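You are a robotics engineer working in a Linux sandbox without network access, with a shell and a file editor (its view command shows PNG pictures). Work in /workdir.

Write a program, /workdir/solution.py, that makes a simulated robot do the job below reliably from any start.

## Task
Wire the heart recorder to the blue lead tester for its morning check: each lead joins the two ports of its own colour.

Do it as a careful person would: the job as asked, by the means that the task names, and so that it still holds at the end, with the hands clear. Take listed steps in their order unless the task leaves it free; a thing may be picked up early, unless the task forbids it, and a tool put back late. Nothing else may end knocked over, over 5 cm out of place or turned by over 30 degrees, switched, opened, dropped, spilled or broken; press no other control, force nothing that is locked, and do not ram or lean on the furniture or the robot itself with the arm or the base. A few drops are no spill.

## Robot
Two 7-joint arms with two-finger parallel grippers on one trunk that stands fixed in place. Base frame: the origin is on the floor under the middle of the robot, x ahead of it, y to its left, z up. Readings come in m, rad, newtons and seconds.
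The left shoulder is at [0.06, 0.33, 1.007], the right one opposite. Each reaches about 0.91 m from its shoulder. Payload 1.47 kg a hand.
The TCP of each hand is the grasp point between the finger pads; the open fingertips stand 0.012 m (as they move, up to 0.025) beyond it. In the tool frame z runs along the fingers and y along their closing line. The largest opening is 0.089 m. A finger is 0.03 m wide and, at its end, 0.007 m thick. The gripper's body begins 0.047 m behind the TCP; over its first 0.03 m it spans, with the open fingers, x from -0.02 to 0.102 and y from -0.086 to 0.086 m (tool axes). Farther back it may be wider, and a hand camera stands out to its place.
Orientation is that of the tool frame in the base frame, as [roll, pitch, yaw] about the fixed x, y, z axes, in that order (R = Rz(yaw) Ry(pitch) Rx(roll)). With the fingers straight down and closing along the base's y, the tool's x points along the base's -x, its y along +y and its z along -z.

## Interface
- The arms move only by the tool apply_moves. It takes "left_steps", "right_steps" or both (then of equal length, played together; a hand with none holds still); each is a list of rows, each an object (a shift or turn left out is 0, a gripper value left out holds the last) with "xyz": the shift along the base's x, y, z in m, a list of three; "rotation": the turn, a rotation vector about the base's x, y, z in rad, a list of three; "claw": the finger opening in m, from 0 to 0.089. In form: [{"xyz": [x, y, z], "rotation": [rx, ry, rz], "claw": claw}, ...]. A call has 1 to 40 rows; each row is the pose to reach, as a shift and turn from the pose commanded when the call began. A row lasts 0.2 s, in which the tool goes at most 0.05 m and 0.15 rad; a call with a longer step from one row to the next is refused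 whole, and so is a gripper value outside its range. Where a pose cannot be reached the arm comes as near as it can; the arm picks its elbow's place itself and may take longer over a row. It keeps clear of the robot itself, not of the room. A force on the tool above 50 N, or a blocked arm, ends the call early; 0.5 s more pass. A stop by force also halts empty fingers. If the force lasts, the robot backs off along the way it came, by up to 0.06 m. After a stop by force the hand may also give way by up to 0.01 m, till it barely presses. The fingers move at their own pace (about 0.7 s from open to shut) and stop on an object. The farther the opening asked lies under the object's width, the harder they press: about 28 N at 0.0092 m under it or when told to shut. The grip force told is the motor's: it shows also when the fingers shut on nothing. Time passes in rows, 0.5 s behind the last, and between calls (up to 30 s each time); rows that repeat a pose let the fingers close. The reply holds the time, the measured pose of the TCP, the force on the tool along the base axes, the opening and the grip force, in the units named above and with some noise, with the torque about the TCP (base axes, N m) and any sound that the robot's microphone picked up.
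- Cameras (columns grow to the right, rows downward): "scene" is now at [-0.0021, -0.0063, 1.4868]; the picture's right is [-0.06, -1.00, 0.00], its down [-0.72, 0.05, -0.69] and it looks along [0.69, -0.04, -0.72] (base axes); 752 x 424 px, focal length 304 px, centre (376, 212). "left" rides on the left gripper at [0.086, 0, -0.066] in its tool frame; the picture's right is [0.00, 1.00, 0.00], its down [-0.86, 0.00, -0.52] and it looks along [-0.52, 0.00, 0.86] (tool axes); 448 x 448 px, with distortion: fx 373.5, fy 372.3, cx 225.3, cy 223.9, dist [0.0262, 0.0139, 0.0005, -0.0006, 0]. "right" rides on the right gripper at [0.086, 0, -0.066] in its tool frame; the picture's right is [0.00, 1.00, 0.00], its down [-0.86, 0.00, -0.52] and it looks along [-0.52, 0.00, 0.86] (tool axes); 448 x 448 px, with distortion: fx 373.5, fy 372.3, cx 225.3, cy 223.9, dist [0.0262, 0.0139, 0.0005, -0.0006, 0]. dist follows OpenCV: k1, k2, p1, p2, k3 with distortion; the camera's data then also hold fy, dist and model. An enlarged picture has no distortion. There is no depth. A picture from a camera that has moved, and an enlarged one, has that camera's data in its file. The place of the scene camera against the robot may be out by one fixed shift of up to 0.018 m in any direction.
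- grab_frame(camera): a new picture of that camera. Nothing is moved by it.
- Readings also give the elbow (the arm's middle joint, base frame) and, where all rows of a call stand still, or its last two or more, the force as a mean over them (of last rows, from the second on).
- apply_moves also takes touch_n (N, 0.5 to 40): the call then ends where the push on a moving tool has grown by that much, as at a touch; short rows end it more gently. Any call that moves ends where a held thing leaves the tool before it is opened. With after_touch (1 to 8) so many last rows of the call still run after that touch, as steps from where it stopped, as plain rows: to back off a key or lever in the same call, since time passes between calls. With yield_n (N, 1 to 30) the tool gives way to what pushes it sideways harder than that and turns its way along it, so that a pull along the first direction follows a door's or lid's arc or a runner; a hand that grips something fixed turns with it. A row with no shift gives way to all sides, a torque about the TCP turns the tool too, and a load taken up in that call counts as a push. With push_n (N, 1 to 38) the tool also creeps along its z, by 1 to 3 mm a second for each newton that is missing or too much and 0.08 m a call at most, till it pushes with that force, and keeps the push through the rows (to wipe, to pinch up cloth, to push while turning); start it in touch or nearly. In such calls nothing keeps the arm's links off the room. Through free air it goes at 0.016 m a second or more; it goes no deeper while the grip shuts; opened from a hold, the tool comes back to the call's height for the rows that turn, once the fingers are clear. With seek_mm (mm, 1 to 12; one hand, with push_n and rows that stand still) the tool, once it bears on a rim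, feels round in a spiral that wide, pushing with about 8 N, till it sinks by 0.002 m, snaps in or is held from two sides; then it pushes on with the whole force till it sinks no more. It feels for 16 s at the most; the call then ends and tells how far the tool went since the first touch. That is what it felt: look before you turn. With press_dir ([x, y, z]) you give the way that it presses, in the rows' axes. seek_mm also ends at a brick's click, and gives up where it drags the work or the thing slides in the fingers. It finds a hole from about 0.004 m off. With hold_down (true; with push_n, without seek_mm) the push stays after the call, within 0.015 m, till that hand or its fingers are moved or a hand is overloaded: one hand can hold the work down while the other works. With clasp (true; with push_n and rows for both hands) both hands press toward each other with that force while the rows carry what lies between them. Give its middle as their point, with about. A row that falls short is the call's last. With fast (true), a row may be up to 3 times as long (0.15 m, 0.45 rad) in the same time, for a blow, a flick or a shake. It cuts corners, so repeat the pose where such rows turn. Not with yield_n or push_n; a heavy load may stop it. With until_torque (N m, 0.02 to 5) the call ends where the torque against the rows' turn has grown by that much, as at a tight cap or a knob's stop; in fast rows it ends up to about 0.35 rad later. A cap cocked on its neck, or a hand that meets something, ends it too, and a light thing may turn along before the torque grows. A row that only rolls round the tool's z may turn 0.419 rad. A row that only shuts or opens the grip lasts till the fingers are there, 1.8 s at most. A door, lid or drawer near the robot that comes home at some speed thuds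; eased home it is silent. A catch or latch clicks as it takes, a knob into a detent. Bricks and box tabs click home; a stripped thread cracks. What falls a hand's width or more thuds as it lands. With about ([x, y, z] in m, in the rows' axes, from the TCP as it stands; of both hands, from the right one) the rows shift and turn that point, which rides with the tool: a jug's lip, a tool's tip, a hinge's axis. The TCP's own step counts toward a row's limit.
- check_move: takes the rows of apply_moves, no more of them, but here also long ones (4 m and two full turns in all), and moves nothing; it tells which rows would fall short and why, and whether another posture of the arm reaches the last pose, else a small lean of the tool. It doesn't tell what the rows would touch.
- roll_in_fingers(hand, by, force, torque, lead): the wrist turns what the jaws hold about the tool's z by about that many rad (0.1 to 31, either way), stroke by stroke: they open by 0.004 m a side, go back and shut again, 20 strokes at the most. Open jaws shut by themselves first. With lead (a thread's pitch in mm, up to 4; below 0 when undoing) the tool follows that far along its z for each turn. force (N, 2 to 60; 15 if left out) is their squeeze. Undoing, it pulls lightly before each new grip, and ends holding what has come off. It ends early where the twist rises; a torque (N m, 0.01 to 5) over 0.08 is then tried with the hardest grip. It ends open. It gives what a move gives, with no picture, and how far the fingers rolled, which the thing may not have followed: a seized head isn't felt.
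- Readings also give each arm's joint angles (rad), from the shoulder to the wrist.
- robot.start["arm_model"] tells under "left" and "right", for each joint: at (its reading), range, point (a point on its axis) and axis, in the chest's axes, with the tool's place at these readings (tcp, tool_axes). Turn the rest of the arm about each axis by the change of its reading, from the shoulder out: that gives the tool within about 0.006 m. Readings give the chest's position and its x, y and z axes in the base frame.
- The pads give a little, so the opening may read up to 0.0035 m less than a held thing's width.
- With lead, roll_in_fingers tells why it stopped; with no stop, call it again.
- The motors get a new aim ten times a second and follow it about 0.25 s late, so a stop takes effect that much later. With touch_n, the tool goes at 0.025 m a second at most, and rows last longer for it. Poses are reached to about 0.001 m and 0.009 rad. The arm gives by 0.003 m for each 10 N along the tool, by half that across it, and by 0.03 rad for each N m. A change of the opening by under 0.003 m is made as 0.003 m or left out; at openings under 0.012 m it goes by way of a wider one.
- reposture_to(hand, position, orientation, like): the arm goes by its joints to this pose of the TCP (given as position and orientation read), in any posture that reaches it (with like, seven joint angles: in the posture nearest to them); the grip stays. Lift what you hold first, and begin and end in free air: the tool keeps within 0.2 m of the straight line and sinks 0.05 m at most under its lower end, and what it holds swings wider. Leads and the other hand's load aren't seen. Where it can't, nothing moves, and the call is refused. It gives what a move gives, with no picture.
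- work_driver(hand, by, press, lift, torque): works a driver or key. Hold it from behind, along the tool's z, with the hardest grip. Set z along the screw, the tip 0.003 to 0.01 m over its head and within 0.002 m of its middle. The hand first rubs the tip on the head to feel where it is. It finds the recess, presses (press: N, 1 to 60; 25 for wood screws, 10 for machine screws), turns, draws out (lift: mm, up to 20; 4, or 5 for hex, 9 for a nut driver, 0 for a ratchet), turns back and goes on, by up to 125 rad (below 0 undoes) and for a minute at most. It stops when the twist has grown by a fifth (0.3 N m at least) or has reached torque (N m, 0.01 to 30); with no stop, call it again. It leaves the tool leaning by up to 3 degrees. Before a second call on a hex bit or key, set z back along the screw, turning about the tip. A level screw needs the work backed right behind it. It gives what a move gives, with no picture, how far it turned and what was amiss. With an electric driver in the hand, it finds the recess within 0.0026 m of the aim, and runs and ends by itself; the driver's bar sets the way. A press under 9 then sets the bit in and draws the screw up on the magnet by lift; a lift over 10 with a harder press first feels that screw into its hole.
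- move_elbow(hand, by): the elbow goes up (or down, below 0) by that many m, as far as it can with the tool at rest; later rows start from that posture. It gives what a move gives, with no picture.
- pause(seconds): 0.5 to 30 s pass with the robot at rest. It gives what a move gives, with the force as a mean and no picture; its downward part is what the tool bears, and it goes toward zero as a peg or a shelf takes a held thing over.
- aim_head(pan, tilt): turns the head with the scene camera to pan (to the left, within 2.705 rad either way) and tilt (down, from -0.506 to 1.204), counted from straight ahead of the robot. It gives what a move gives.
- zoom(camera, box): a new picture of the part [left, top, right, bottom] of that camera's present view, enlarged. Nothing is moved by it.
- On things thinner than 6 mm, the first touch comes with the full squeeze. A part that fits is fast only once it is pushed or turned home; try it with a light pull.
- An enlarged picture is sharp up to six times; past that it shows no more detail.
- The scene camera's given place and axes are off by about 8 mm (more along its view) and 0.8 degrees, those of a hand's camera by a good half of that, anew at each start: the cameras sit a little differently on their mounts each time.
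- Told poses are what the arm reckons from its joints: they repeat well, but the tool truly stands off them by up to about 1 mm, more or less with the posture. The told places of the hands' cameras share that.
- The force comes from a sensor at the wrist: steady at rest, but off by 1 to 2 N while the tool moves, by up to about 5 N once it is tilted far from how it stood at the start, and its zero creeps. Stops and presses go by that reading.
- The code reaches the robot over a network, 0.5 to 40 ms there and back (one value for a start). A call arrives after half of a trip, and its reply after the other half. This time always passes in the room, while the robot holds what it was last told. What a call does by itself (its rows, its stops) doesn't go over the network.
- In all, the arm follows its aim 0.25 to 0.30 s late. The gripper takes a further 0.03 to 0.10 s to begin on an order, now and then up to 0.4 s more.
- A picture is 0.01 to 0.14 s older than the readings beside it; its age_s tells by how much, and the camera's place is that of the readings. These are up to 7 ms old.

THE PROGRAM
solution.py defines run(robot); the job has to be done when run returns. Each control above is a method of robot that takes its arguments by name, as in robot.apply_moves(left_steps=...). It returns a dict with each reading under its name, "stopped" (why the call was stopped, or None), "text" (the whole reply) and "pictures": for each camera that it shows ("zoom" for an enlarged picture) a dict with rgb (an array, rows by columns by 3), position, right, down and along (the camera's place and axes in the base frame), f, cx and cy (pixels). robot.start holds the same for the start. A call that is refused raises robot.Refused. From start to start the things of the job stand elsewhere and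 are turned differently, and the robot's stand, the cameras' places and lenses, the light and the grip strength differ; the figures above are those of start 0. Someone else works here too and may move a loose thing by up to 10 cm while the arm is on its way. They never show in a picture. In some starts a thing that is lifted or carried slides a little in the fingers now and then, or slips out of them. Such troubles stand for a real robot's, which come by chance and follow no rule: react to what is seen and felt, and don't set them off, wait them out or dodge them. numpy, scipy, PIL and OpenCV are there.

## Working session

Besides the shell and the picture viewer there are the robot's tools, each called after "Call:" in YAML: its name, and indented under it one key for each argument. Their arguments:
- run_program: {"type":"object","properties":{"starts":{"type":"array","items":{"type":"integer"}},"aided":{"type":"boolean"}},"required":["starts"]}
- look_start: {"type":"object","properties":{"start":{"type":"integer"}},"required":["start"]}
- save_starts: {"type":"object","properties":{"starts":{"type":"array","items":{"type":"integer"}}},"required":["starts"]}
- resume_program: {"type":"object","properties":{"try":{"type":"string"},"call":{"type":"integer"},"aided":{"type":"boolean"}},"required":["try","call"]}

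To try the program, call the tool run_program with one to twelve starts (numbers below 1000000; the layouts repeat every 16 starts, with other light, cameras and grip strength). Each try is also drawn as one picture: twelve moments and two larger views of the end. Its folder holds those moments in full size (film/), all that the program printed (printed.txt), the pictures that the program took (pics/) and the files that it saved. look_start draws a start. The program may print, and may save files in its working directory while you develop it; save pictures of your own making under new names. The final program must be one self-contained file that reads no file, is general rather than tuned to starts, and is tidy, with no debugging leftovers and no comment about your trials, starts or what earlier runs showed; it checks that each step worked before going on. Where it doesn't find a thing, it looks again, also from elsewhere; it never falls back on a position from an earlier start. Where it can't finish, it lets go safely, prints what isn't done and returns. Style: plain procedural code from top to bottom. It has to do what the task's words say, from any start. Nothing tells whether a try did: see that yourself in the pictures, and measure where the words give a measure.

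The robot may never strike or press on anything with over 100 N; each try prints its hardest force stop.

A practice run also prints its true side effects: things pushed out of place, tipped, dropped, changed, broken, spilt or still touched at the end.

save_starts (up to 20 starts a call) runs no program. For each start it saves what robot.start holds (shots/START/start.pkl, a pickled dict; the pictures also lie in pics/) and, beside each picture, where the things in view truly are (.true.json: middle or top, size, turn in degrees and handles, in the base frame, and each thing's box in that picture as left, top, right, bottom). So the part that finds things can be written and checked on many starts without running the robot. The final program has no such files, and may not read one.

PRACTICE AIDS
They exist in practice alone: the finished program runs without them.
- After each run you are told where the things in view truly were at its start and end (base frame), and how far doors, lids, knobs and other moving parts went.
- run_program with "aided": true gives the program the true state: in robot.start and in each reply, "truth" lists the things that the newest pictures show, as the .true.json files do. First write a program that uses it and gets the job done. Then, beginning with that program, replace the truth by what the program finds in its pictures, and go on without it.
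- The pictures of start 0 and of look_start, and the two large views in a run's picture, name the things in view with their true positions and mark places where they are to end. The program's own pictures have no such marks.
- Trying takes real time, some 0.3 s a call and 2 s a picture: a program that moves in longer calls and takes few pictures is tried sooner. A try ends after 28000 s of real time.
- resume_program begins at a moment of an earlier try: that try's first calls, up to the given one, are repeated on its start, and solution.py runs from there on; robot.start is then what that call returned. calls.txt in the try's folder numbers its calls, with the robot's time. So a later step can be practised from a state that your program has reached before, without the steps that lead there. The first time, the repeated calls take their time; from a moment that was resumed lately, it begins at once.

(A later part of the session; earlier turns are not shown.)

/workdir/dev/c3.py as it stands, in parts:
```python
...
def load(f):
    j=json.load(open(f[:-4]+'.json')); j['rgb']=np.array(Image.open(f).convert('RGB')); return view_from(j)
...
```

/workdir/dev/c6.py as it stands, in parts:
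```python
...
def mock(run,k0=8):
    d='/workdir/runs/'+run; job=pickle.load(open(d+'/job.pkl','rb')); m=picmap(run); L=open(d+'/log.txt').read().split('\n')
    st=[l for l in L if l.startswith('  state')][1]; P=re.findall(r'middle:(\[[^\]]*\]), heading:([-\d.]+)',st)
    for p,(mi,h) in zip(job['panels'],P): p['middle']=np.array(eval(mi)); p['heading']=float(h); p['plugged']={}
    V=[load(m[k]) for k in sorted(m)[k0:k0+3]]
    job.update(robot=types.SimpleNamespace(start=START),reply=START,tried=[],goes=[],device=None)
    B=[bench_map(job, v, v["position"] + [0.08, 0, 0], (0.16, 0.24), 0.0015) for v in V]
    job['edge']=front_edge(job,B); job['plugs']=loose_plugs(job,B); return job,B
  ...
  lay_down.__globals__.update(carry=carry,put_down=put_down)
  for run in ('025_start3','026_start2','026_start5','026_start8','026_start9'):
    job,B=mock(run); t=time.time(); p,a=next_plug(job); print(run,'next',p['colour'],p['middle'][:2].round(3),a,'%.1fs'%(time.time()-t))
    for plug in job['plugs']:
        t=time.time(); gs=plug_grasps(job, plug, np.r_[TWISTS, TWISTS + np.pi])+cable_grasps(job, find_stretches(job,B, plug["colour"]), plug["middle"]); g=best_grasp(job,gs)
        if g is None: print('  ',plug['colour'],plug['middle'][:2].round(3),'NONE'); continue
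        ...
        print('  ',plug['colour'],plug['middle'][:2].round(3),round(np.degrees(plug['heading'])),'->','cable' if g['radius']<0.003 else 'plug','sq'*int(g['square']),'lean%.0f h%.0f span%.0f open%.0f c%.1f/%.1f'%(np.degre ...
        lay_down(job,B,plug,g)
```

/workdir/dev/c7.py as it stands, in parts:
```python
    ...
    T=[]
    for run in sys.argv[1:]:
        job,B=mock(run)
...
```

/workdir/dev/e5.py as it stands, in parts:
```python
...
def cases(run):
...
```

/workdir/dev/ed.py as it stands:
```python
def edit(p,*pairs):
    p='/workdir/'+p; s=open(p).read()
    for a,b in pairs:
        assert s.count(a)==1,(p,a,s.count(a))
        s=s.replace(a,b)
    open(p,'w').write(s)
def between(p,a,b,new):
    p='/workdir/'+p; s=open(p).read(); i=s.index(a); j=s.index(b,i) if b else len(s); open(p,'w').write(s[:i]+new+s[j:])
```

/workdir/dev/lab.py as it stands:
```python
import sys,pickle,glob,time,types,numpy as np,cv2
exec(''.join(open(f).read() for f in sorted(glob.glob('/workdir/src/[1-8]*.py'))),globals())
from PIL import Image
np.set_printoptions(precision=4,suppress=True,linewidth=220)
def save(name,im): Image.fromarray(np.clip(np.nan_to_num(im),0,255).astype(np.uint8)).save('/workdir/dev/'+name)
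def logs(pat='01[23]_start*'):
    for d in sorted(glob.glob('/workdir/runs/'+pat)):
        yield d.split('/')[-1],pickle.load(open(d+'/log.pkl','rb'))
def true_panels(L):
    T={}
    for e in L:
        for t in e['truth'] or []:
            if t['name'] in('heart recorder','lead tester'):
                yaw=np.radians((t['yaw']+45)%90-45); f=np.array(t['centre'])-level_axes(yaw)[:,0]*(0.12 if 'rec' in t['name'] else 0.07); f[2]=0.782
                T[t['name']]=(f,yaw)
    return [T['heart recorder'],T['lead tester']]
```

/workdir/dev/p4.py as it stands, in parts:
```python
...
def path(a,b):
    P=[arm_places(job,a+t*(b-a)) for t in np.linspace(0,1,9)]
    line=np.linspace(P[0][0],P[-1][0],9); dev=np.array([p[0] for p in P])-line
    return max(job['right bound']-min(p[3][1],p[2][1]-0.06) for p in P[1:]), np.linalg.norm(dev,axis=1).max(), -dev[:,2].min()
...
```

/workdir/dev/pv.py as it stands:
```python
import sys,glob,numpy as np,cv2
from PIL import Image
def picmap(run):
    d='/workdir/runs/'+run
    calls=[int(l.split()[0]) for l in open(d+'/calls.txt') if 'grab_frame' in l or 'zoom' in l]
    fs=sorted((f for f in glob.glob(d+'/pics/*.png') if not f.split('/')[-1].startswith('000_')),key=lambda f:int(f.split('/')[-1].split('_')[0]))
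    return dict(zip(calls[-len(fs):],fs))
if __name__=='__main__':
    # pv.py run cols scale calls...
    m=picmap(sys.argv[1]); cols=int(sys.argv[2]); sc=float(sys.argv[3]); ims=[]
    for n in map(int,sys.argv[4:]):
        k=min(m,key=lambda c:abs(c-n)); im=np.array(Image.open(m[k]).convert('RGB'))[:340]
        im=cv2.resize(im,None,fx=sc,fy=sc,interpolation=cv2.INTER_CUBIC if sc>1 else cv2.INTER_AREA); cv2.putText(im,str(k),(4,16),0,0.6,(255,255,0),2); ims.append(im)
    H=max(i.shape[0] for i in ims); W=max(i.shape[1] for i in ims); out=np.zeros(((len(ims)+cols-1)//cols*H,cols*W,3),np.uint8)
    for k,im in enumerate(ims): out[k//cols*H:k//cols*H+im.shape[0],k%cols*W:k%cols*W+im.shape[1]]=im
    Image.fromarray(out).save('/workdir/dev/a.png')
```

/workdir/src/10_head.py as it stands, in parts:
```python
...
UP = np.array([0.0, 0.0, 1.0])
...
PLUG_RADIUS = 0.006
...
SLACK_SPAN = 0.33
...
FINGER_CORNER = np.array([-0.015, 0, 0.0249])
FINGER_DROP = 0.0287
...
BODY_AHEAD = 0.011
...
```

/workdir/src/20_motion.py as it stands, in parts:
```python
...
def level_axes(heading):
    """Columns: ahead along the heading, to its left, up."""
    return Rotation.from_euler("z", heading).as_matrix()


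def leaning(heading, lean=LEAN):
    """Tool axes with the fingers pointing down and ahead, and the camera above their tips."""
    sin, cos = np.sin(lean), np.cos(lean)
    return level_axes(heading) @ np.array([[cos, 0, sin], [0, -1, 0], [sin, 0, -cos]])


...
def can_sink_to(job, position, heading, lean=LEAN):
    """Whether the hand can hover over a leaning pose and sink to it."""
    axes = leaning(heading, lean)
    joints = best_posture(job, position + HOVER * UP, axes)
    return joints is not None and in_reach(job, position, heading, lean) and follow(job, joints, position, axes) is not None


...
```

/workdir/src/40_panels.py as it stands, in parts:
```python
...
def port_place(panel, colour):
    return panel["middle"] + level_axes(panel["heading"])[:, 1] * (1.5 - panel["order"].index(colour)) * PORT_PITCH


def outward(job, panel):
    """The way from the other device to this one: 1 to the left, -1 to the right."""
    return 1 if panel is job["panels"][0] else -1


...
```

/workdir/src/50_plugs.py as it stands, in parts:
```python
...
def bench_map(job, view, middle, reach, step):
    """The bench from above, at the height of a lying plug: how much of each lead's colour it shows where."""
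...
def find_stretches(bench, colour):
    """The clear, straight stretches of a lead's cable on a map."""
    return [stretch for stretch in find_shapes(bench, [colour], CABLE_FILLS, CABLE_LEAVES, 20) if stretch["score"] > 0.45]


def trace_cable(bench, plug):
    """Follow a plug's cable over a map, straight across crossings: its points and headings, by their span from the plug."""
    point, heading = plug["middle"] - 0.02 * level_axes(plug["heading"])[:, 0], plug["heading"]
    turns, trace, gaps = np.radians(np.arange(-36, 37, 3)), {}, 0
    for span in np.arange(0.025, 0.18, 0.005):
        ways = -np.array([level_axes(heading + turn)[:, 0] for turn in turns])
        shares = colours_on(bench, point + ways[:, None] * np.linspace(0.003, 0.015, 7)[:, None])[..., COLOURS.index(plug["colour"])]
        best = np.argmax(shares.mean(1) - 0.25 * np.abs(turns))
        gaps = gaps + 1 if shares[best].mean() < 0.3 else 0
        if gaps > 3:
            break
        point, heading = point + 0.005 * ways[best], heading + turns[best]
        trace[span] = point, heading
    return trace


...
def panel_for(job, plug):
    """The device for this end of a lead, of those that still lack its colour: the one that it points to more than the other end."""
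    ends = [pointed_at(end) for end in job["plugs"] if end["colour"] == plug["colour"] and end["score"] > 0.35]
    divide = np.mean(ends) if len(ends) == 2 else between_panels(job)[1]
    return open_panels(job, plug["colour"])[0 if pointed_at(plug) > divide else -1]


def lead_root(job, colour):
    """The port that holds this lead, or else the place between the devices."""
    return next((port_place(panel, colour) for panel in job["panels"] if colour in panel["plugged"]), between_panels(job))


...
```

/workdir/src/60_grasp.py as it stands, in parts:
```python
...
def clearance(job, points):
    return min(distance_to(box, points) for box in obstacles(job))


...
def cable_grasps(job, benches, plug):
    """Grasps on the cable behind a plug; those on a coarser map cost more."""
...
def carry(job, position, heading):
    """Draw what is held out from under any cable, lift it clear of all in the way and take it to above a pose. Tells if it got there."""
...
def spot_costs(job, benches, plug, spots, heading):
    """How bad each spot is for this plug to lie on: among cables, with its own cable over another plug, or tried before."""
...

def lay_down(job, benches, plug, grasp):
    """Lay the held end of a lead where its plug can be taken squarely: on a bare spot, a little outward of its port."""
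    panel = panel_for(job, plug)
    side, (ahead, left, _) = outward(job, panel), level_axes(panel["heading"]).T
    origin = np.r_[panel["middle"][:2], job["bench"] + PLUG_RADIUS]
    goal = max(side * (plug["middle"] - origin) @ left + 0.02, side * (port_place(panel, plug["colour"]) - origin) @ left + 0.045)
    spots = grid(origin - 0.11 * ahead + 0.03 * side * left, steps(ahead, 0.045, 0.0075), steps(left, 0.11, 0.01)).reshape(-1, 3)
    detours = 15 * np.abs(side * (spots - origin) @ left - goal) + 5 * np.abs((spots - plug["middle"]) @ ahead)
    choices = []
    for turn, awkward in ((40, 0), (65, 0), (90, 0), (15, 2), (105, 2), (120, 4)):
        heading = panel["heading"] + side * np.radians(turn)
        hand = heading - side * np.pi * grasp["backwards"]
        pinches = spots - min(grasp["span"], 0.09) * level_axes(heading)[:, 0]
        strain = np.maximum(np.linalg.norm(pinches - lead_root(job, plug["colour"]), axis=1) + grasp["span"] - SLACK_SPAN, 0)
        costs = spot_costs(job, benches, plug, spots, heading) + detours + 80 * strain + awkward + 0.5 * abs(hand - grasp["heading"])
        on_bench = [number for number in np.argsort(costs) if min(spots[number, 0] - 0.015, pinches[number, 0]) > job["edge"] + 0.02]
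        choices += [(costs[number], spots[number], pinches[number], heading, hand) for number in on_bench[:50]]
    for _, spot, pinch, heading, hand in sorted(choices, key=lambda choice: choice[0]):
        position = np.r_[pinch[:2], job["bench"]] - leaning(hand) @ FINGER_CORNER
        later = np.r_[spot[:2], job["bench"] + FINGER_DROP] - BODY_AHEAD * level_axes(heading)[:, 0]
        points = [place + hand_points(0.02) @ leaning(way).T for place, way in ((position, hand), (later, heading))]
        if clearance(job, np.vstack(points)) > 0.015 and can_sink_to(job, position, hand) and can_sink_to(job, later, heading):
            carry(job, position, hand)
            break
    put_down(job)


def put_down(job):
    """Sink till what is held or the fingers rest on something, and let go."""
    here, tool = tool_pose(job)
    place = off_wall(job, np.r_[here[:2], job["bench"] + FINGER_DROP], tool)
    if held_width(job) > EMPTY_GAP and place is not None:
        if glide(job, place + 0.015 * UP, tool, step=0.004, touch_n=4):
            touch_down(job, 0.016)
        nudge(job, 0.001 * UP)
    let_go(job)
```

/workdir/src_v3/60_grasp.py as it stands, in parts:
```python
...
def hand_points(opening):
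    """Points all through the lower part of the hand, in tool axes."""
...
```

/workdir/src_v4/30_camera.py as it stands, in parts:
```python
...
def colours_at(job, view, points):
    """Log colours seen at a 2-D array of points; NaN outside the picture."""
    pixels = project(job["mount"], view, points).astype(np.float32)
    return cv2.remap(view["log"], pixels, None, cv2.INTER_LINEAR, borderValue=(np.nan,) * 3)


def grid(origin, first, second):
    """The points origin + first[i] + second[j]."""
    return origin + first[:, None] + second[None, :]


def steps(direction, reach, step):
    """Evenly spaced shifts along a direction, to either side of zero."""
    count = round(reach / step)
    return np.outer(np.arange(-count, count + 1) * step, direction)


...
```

View /workdir/dev/a.png

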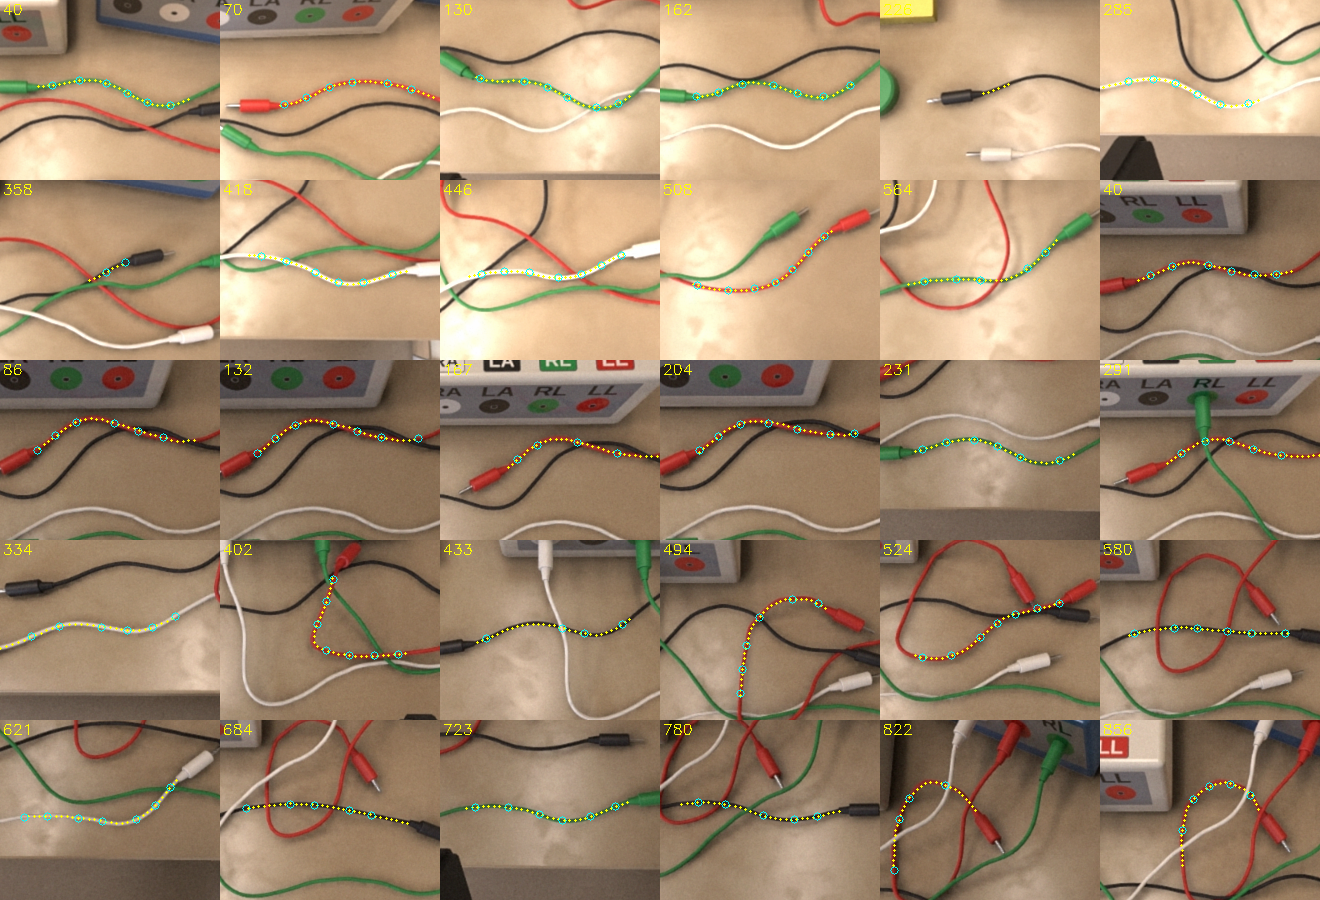

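```bash
cd /workdir/dev; cat > e6.py <<'E'
from e5 import *
for job,k,m,surv,plug in cases('034_start34'):
    if k not in (226,358): continue
    ims=[]
    for v,r,st in [(load(m[k]),0.09,0.001)]+[(load(m[s]),0.135,0.0015) for s in surv]:
        b=bench_map(job,v,plug['middle'],(r,r),st); c=np.nan_to_num(colours_at(job,v,b['points']))
        ims.append(np.vstack([np.exp(c)[::-1,::-1],255*b['shares'][::-1,::-1,2:3].repeat(3,-1)]))
        tr=trace_cable(b,plug); p=list(tr.values())[-1][0]; i,j=np.round((p-b['points'][0,0])[:2]/st).astype(int)
        print(k,(c[i-4:i+5,j]-c[i+9,j]).T.round(2))
    save('a.png' if k==226 else 'b.png',cv2.resize(np.hstack(ims),None,fx=1.8,fy=1.8))
E
python3 e6.py | head -12
```

```text
226 [[0. 0. 0. 0. 0. 0. 0. 0. 0.]
 [0. 0. 0. 0. 0. 0. 0. 0. 0.]
 [0. 0. 0. 0. 0. 0. 0. 0. 0.]]
226 [[-0.14 -0.21 -0.31 -0.62 -1.28 -1.02 -0.29 -0.12 -0.09]
 [-0.14 -0.21 -0.3  -0.62 -1.31 -1.03 -0.28 -0.11 -0.1 ]
 [-0.15 -0.22 -0.3  -0.61 -1.33 -1.05 -0.27 -0.13 -0.11]]
226 [[0. 0. 0. 0. 0. 0. 0. 0. 0.]
 [0. 0. 0. 0. 0. 0. 0. 0. 0.]
 [0. 0. 0. 0. 0. 0. 0. 0. 0.]]
226 [[0. 0. 0. 0. 0. 0. 0. 0. 0.]
 [0. 0. 0. 0. 0. 0. 0. 0. 0.]
 [0. 0. 0. 0. 0. 0. 0. 0. 0.]]Traceback (most recent call last):
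  File "/workdir/dev/e6.py", line 9, in <module>
    print(k,(c[i-4:i+5,j]-c[i+9,j]).T.round(2))
             ~^^^^^^^^^^^
IndexError: index 192 is out of bounds for axis 1 with size 181
```

View /workdir/dev/a.png

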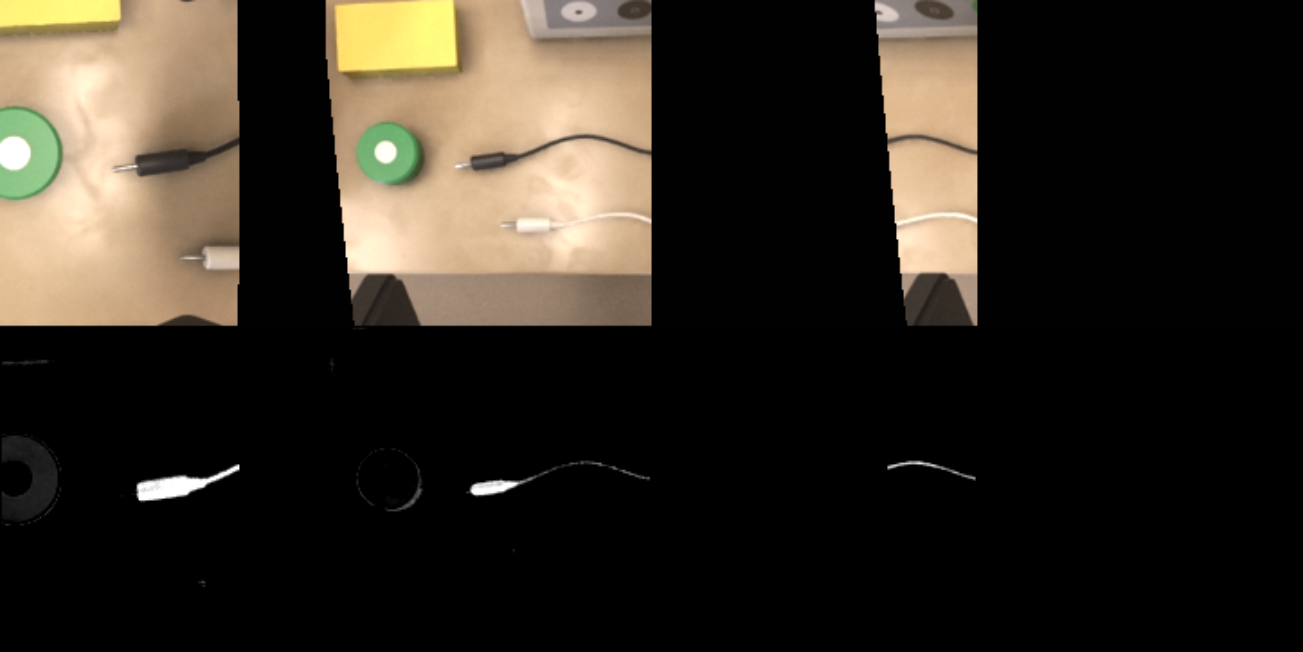

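```bash
cd /workdir/dev; sed -i 's/if shares\[best\].mean() < 0.3 else 0/if shares[best].mean() < 0.22 else 0/' ../src/50_plugs.py; python3 - <<'E'
from ed import *
edit('dev/c6.py',("tried=[],goes=[],device=None)","tried=[],goes=[],device=None,plugs=[],hang=0.023)"),
("('025_start3','026_start2','026_start5','026_start8','026_start9')","sys.argv[1:]"),
('cable_grasps(job, find_stretches(job,B, plug["colour"]), plug["middle"])','cable_grasps(job,B,plug)'),
("lay_down(job,B,plug,g)","t=time.time(); lay_down(job,B,plug,g); print('      %.1fs'%(time.time()-t))"))
E
(python3 c6.py 034_start36 034_start33 034_start34 026_start8 029_start11 > o1.txt 2>&1 & python3 c6.py 030_start32 030_start35 030_start37 030_start38 026_start9 > o2.txt 2>&1; wait); cat o1.txt o2.txt
```

```text
034_start36 next red [0.629 0.03 ] False 2.3s
   red [0.629 0.03 ] 101 -> plug  lean40 h-47 span0 open36 c0.0/22.6 1.4s
      1.0s
   red [ 0.664 -0.355] -88 -> plug  lean40 h-56 span0 open36 c0.0/10.0 3.1s
      lay [ 0.592 -0.282] -64
      0.2s
034_start33 next black [ 0.672 -0.298] False 3.4s
034_start34 next green [ 0.67  -0.192] False 0.8s
   green [ 0.67  -0.192] 89 -> cable  lean40 h80 span45 open15 c0.0/22.7 1.7s
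      lay [ 0.585 -0.142] 92
      0.5s
026_start8 next black [ 0.699 -0.542] False 0.9s
   black [ 0.709 -0.155] 89 -> cable  lean60 h64 span26 open17 c0.0/20.4 2.1s
      lay [ 0.65  -0.174] 70
      0.3s
   black [ 0.699 -0.542] -91 -> cable  lean40 h-52 span35 open15 c0.0/20.2 1.6s
      lay [ 0.64  -0.533] -44
      0.2s
Traceback (most recent call last):
  File "/workdir/dev/c6.py", line 20, in <module>
    job,B=mock(run); t=time.time(); p,a=next_plug(job); print(run,'next',p['colour'],p['middle'][:2].round(3),a,'%.1fs'%(time.time()-t))
          ~~~~^^^^^
  File "/workdir/dev/c6.py", line 7, in mock
    d='/workdir/runs/'+run; job=pickle.load(open(d+'/job.pkl','rb')); m=picmap(run); L=open(d+'/log.txt').read().split('\n')
                                            ~~~~^^^^^^^^^^^^^^^^^^^
FileNotFoundError: [Errno 2] No such file or directory: '/workdir/runs/029_start11/job.pkl'
030_start32 next black [ 0.654 -0.268] False 0.6s
   black [0.636 0.12 ] 93 -> plug  lean40 h53 span0 open43 c0.0/9.2 1.6s
      lay [0.617 0.133] 42
      0.2s
   black [ 0.654 -0.268] -81 -> cable  lean40 h-54 span50 open13 c2.5/23.4 2.0s
      lay [ 0.534 -0.24 ] -44
      0.8s
   red [ 0.655 -0.342] -84 -> cable  lean40 h-38 span30 open17 c0.0/19.1 1.6s
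      lay [ 0.59  -0.298] -44
      0.2s
030_start35 next black [ 0.659 -0.273] False 0.7s
   black [ 0.659 -0.273] -90 -> plug  lean40 h-50 span0 open43 c0.2/10.6 1.4s
      lay [ 0.582 -0.334] -42
      0.2s
   black [0.659 0.115] 90 -> cable  lean60 h53 span92 open13 c0.0/31.3 1.5s
      lay [0.545 0.047] 87
      0.2s
030_start37 next red [ 0.729 -0.387] False 1.0s
   black [ 0.636 -0.271] -88 -> plug sq lean40 h-64 span7 open31 c4.9/9.5 3.0s
      lay [ 0.617 -0.275] -71
      0.2s
   red [ 0.729 -0.387] -71 -> cable  lean60 h-7 span70 open17 c0.0/30.4 1.7s
      lay [ 0.606 -0.258] -96
      0.9s
030_start38 next black [ 0.655 -0.264] False 0.7s
   black [ 0.655 -0.264] -90 -> cable  lean60 h-53 span31 open15 c0.0/21.7 1.8s
      lay [ 0.551 -0.252] -90
      0.3s
   black [0.665 0.123] 89 -> cable  lean60 h57 span30 open19 c0.0/23.7 2.4s
      lay [0.538 0.118] 65
      0.3s
026_start9 next black [ 0.699 -0.485] False 1.4s
   black [ 0.701 -0.099] 90 -> cable  lean60 h57 span24 open19 c0.0/21.0 2.3s
      lay [ 0.662 -0.101] 68
      0.3s
   red [ 0.69  -0.562] -100 -> cable  lean60 h-52 span128 open17 c0.4/37.7 1.6s
      lay [ 0.626 -0.474] -65
      0.3s
   black [ 0.699 -0.485] -89 -> cable  lean60 h-56 span55 open15 c3.4/27.6 1.4s
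      lay [ 0.62  -0.472] -40
      0.2s
   red [ 0.687 -0.192] 108 -> cable  lean40 h54 span28 open19 c1.5/20.5 1.4s
      lay [ 0.635 -0.195] 43
      0.3s
```

```bash
cd /workdir/dev; python3 - <<'E'
from ed import *
between('src/60_grasp.py','def lay_down','def put_down','''def lay_choices(job, benches, plug, grasp):
    """Where to lay the held end of a lead, the best first: on a bare spot, a little outward of its port.

    Gives each as the plug's spot and heading, and as the hand's place and heading.
    """
    panel = panel_for(job, plug)
    side, (ahead, left, _) = outward(job, panel), level_axes(panel["heading"]).T
    origin = np.r_[panel["middle"][:2], job["bench"] + PLUG_RADIUS]
    goal = max(side * (plug["middle"] - origin) @ left + 0.02, side * (port_place(panel, plug["colour"]) - origin) @ left + 0.045)
    spots = grid(origin - 0.11 * ahead + 0.03 * side * left, steps(ahead, 0.045, 0.0075), steps(left, 0.11, 0.01)).reshape(-1, 3)
    detours = 15 * np.abs(side * (spots - origin) @ left - goal) + 5 * np.abs((spots - plug["middle"]) @ ahead)
    choices = []
    for turn, awkward in ((40, 0), (65, 0), (90, 0), (15, 2), (105, 2), (120, 4)):
        heading = panel["heading"] + side * np.radians(turn)
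        hand = heading - side * np.pi * grasp["backwards"]
        pinches = spots - min(grasp["span"], 0.09) * level_axes(heading)[:, 0] - PLUG_RADIUS * UP
        strain = np.maximum(np.linalg.norm(pinches - lead_root(job, plug["colour"]), axis=1) + grasp["span"] - SLACK_SPAN, 0)
        costs = spot_costs(job, benches, plug, spots, heading) + detours + 80 * strain + awkward + 0.5 * abs(hand - grasp["heading"])
        for cost, spot, pinch, place in zip(costs, spots, pinches, pinches - leaning(hand) @ FINGER_CORNER):
            if spot[0] > job["edge"] + 0.035 and pinch[0] > job["edge"] + 0.02:
                choices.append((cost, spot, heading, place, hand))
    return [choice[1:] for choice in sorted(choices, key=lambda choice: choice[0])]


def lay_down(job, benches, plug, grasp):
    """Lay the held end of a lead where the hand gets to now, and can take its plug squarely afterwards."""
    out_of_reach = []
    for spot, heading, position, hand in lay_choices(job, benches, plug, grasp):
        if any(way == heading and np.linalg.norm(place - spot) < 0.018 for place, way in out_of_reach):
            continue
        later = np.r_[spot[:2], job["bench"] + FINGER_DROP] - BODY_AHEAD * level_axes(heading)[:, 0]
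        if all(clearance(job, place + hand_points(0.02) @ leaning(way).T) > 0.015 for place, way in ((position, hand), (later, heading))):
            if can_sink_to(job, position, hand) and can_sink_to(job, later, heading):
                carry(job, position, hand)
                break
            out_of_reach.append((spot, heading))
    put_down(job)


''')
E
python3 c6.py 034_start36 030_start37; cd ..; ./build.sh
```

```text
034_start36 next red [0.629 0.03 ] False 0.7s
   red [0.629 0.03 ] 101 -> plug  lean40 h-47 span0 open36 c0.0/22.6 1.5s
      lay [ 0.542 -0.041] -89
      0.6s
   red [ 0.664 -0.355] -88 -> plug  lean40 h-56 span0 open36 c0.0/10.0 1.6s
      lay [ 0.592 -0.282] -64
      0.2s
030_start37 next red [ 0.729 -0.387] False 0.8s
   black [ 0.636 -0.271] -88 -> plug sq lean40 h-64 span7 open31 c4.9/9.5 1.8s
      lay [ 0.617 -0.275] -71
      0.4s
   red [ 0.729 -0.387] -71 -> cable  lean60 h-7 span70 open17 c0.0/30.4 1.6s
      lay [ 0.606 -0.258] -96
      0.4s
1455 solution.py
```

```bash
cd /workdir; sed -n '/see_to_plug #1022/,/see_to_plug #1071/p' runs/034_start36/log.txt | cut -c1-250; python3 - <<'E'
import sys; sys.path.insert(0,'dev')
from pv import picmap
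from PIL import Image
m=picmap('034_start36'); W=Image.new('RGB',(448*3,448*2))
ks=[k for k in sorted(m) if 1015<k<1066][:]
print(ks)
for i,k in enumerate(ks[-7:-1]): W.paste(Image.open(m[k]),(448*(i%3),448*(i//3)))
W.save('dev/a.png')
E
```

```text
> see_to_plug #1022 t=1926.8
  > look_closely {colour:red, middle:[0.6328, -0.137, 0.7458], heading:-1.8583, score:0.6368, radius:0.0060} #1022 t=1926.8
    pic 1025
  < look_closely {colour:red, middle:[0.632, -0.1395, 0.7458], heading:-1.8127, score:0.8333, radius:0.0060}
  > take_hold {position:[0.5739, -0.1705, 0.7685], heading:-0.5123, lean:0.6981, opening:0.0110, pinch:[0.5778, -0.1728, 0.7398], radius:0.0020, backwards:False, clutter:0.0000, cost:19.5561} #1025 t=1932.7
    rise F0 [-1.5, -0.3, -0.1] |  ho0.122 dj0.11 F[-1.1, -0.1, -0.5]
    !! high hop 3 True [0.5739, -0.1705, 0.8735]
    = touch_down 0.7402 d=0.0004
  < take_hold loose
    hang 0.0237 gap 0.0029
    joints [1.42, 0.8, -0.99, 2.3, -0.16, 0.04, 1.38]
  > lay_down #1035 t=1955.5
    > carry [0.5193, -0.0194, 0.7685] 0.7077 #1035 t=1955.5
      !! #1036 apply_moves [0.5661, -0.1657, 0.7714] [-1.4, 0.7, -0.4] 0.0029 stopped in row 1 (right hand): the force on the tool changed by as much as was asked; the commanded pose now lies on the row's line, as far along as the tool got ['heard: p
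      haul [0.5193, -0.0194, 0.8248] 0.7077 F0 [-1.3, -0.2, -0.3] |  ho0.158 dj0.21 F[-1.4, 0.1, -0.2] |  ho0.122 dj0.58 F[-1.9, 0.0, -0.2] |  ho0.042 dj0.45 F[-1.4, -0.4, -0.4]
    < carry True
    > put_down #1043 t=1971.7
      = touch_down None
      > let_go #1046 t=1978.1
        !! detour #1049 [0.507, -0.0296, 0.9298] [0.507, 0.0104, 0.9298]
        rise F0 [-1.5, 0.2, -0.2] |  ho-0.002 dj0.15 F[-1.5, 0.1, -0.5] |  ho-0.010 dj1.64 F[-1.6, 0.1, -0.6]
      < let_go None
    < put_down None
  < lay_down None
< see_to_plug None
> survey #1051 t=1990.5
  pic 1054
  pic 1056
  pic 1058
< survey 3
!! NOT IN PORT tester red
= loose_plugs [{colour:black, middle:[0.6049, -0.2614, 0.7458], heading:-2.2405, score:0.7240, radius:0.0060}]
> survey #1058 t=1998.7
  pic 1061
  !! #1062 reposture_to [0.5978, -0.2209, 0.9597] [-1.6, 0.1, -0.1] 0.0883 None ['heard: thud, thud']
  pic 1063
  pic 1066
  pic 1068
  pic 1071
< survey 5
= loose_plugs [{colour:black, middle:[0.6049, -0.2614, 0.7458], heading:-2.2405, score:0.7240, radius:0.0060}, {colour:red, middle:[0.5114, -0.3686, 0.7458], heading:1.5673, score:0.4077, radius:0.0060}, {colour:red, middle:[0.4826, -0.3854, 0.7458],
= next_plug [{colour:red, middle:[0.5114, -0.3686, 0.7458], heading:1.5673, score:0.4077, radius:0.0060}, False]
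> see_to_plug #1071 t=2013.5
[1016, 1019, 1048, 1050, 1052, 1055, 1057, 1060, 1062, 1065]
```

View /workdir/dev/a.png

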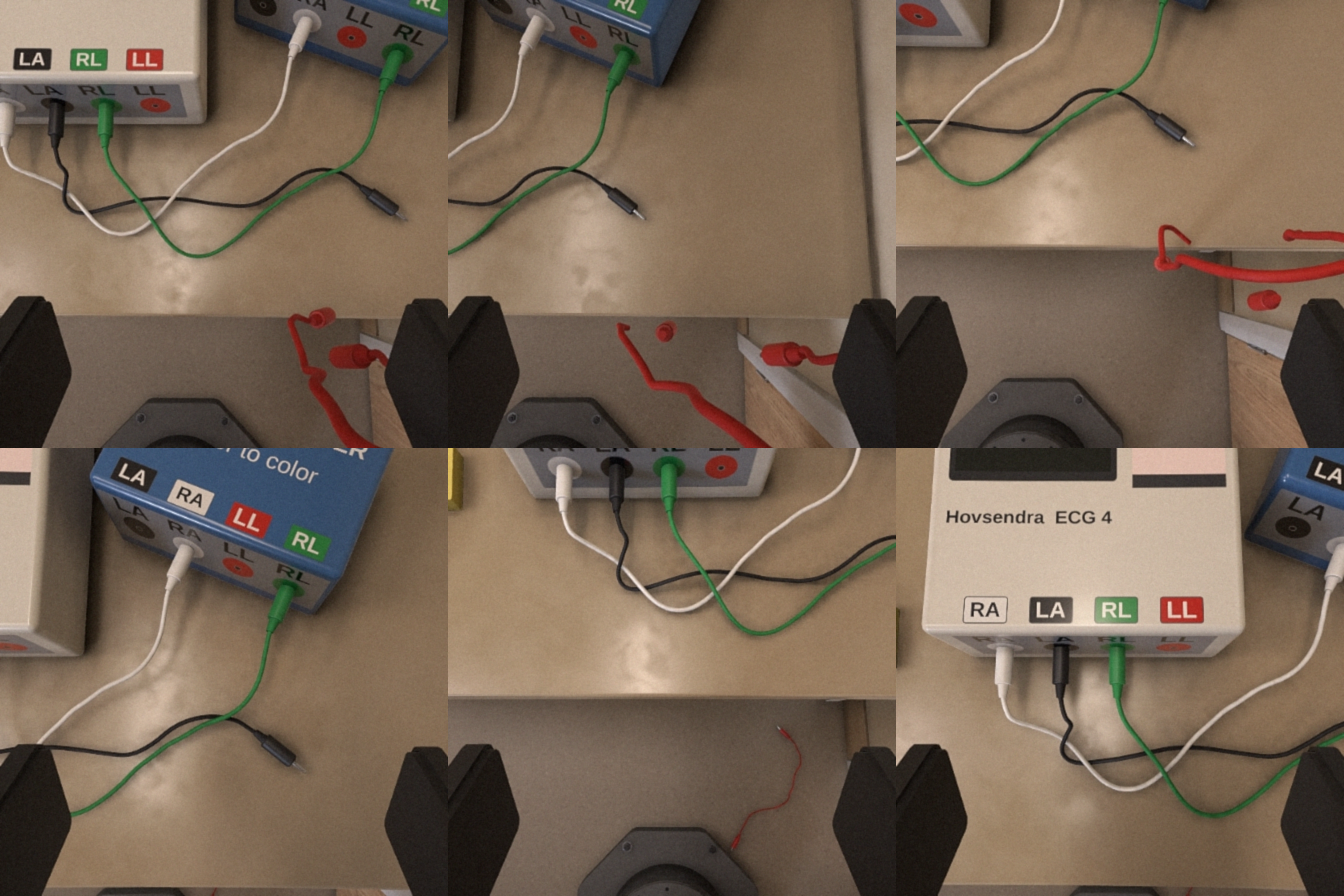

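```bash
cd /workdir && ls && wc -l src/* solution.py && cat build.sh && python3 -c "import ast;ast.parse(open('solution.py').read());print('ok')"
```

```text
__pycache__
build.sh
dev
pics
runs
shots
solution.py
src
src_v1
src_v2
src_v3
src_v4
start0
    83 src/10_head.py
   256 src/20_motion.py
    79 src/30_camera.py
   128 src/40_panels.py
   217 src/50_plugs.py
   224 src/60_grasp.py
   209 src/70_insert.py
   136 src/80_run.py
  1455 solution.py
  2787 total
#!/bin/sh
cd /workdir; if [ "$1" = final ]; then cat src/*.py > solution.py; else cat src/*.py dev/tail.py > solution.py; fi
python3 -m py_compile solution.py && wc -l solution.py
ok
```

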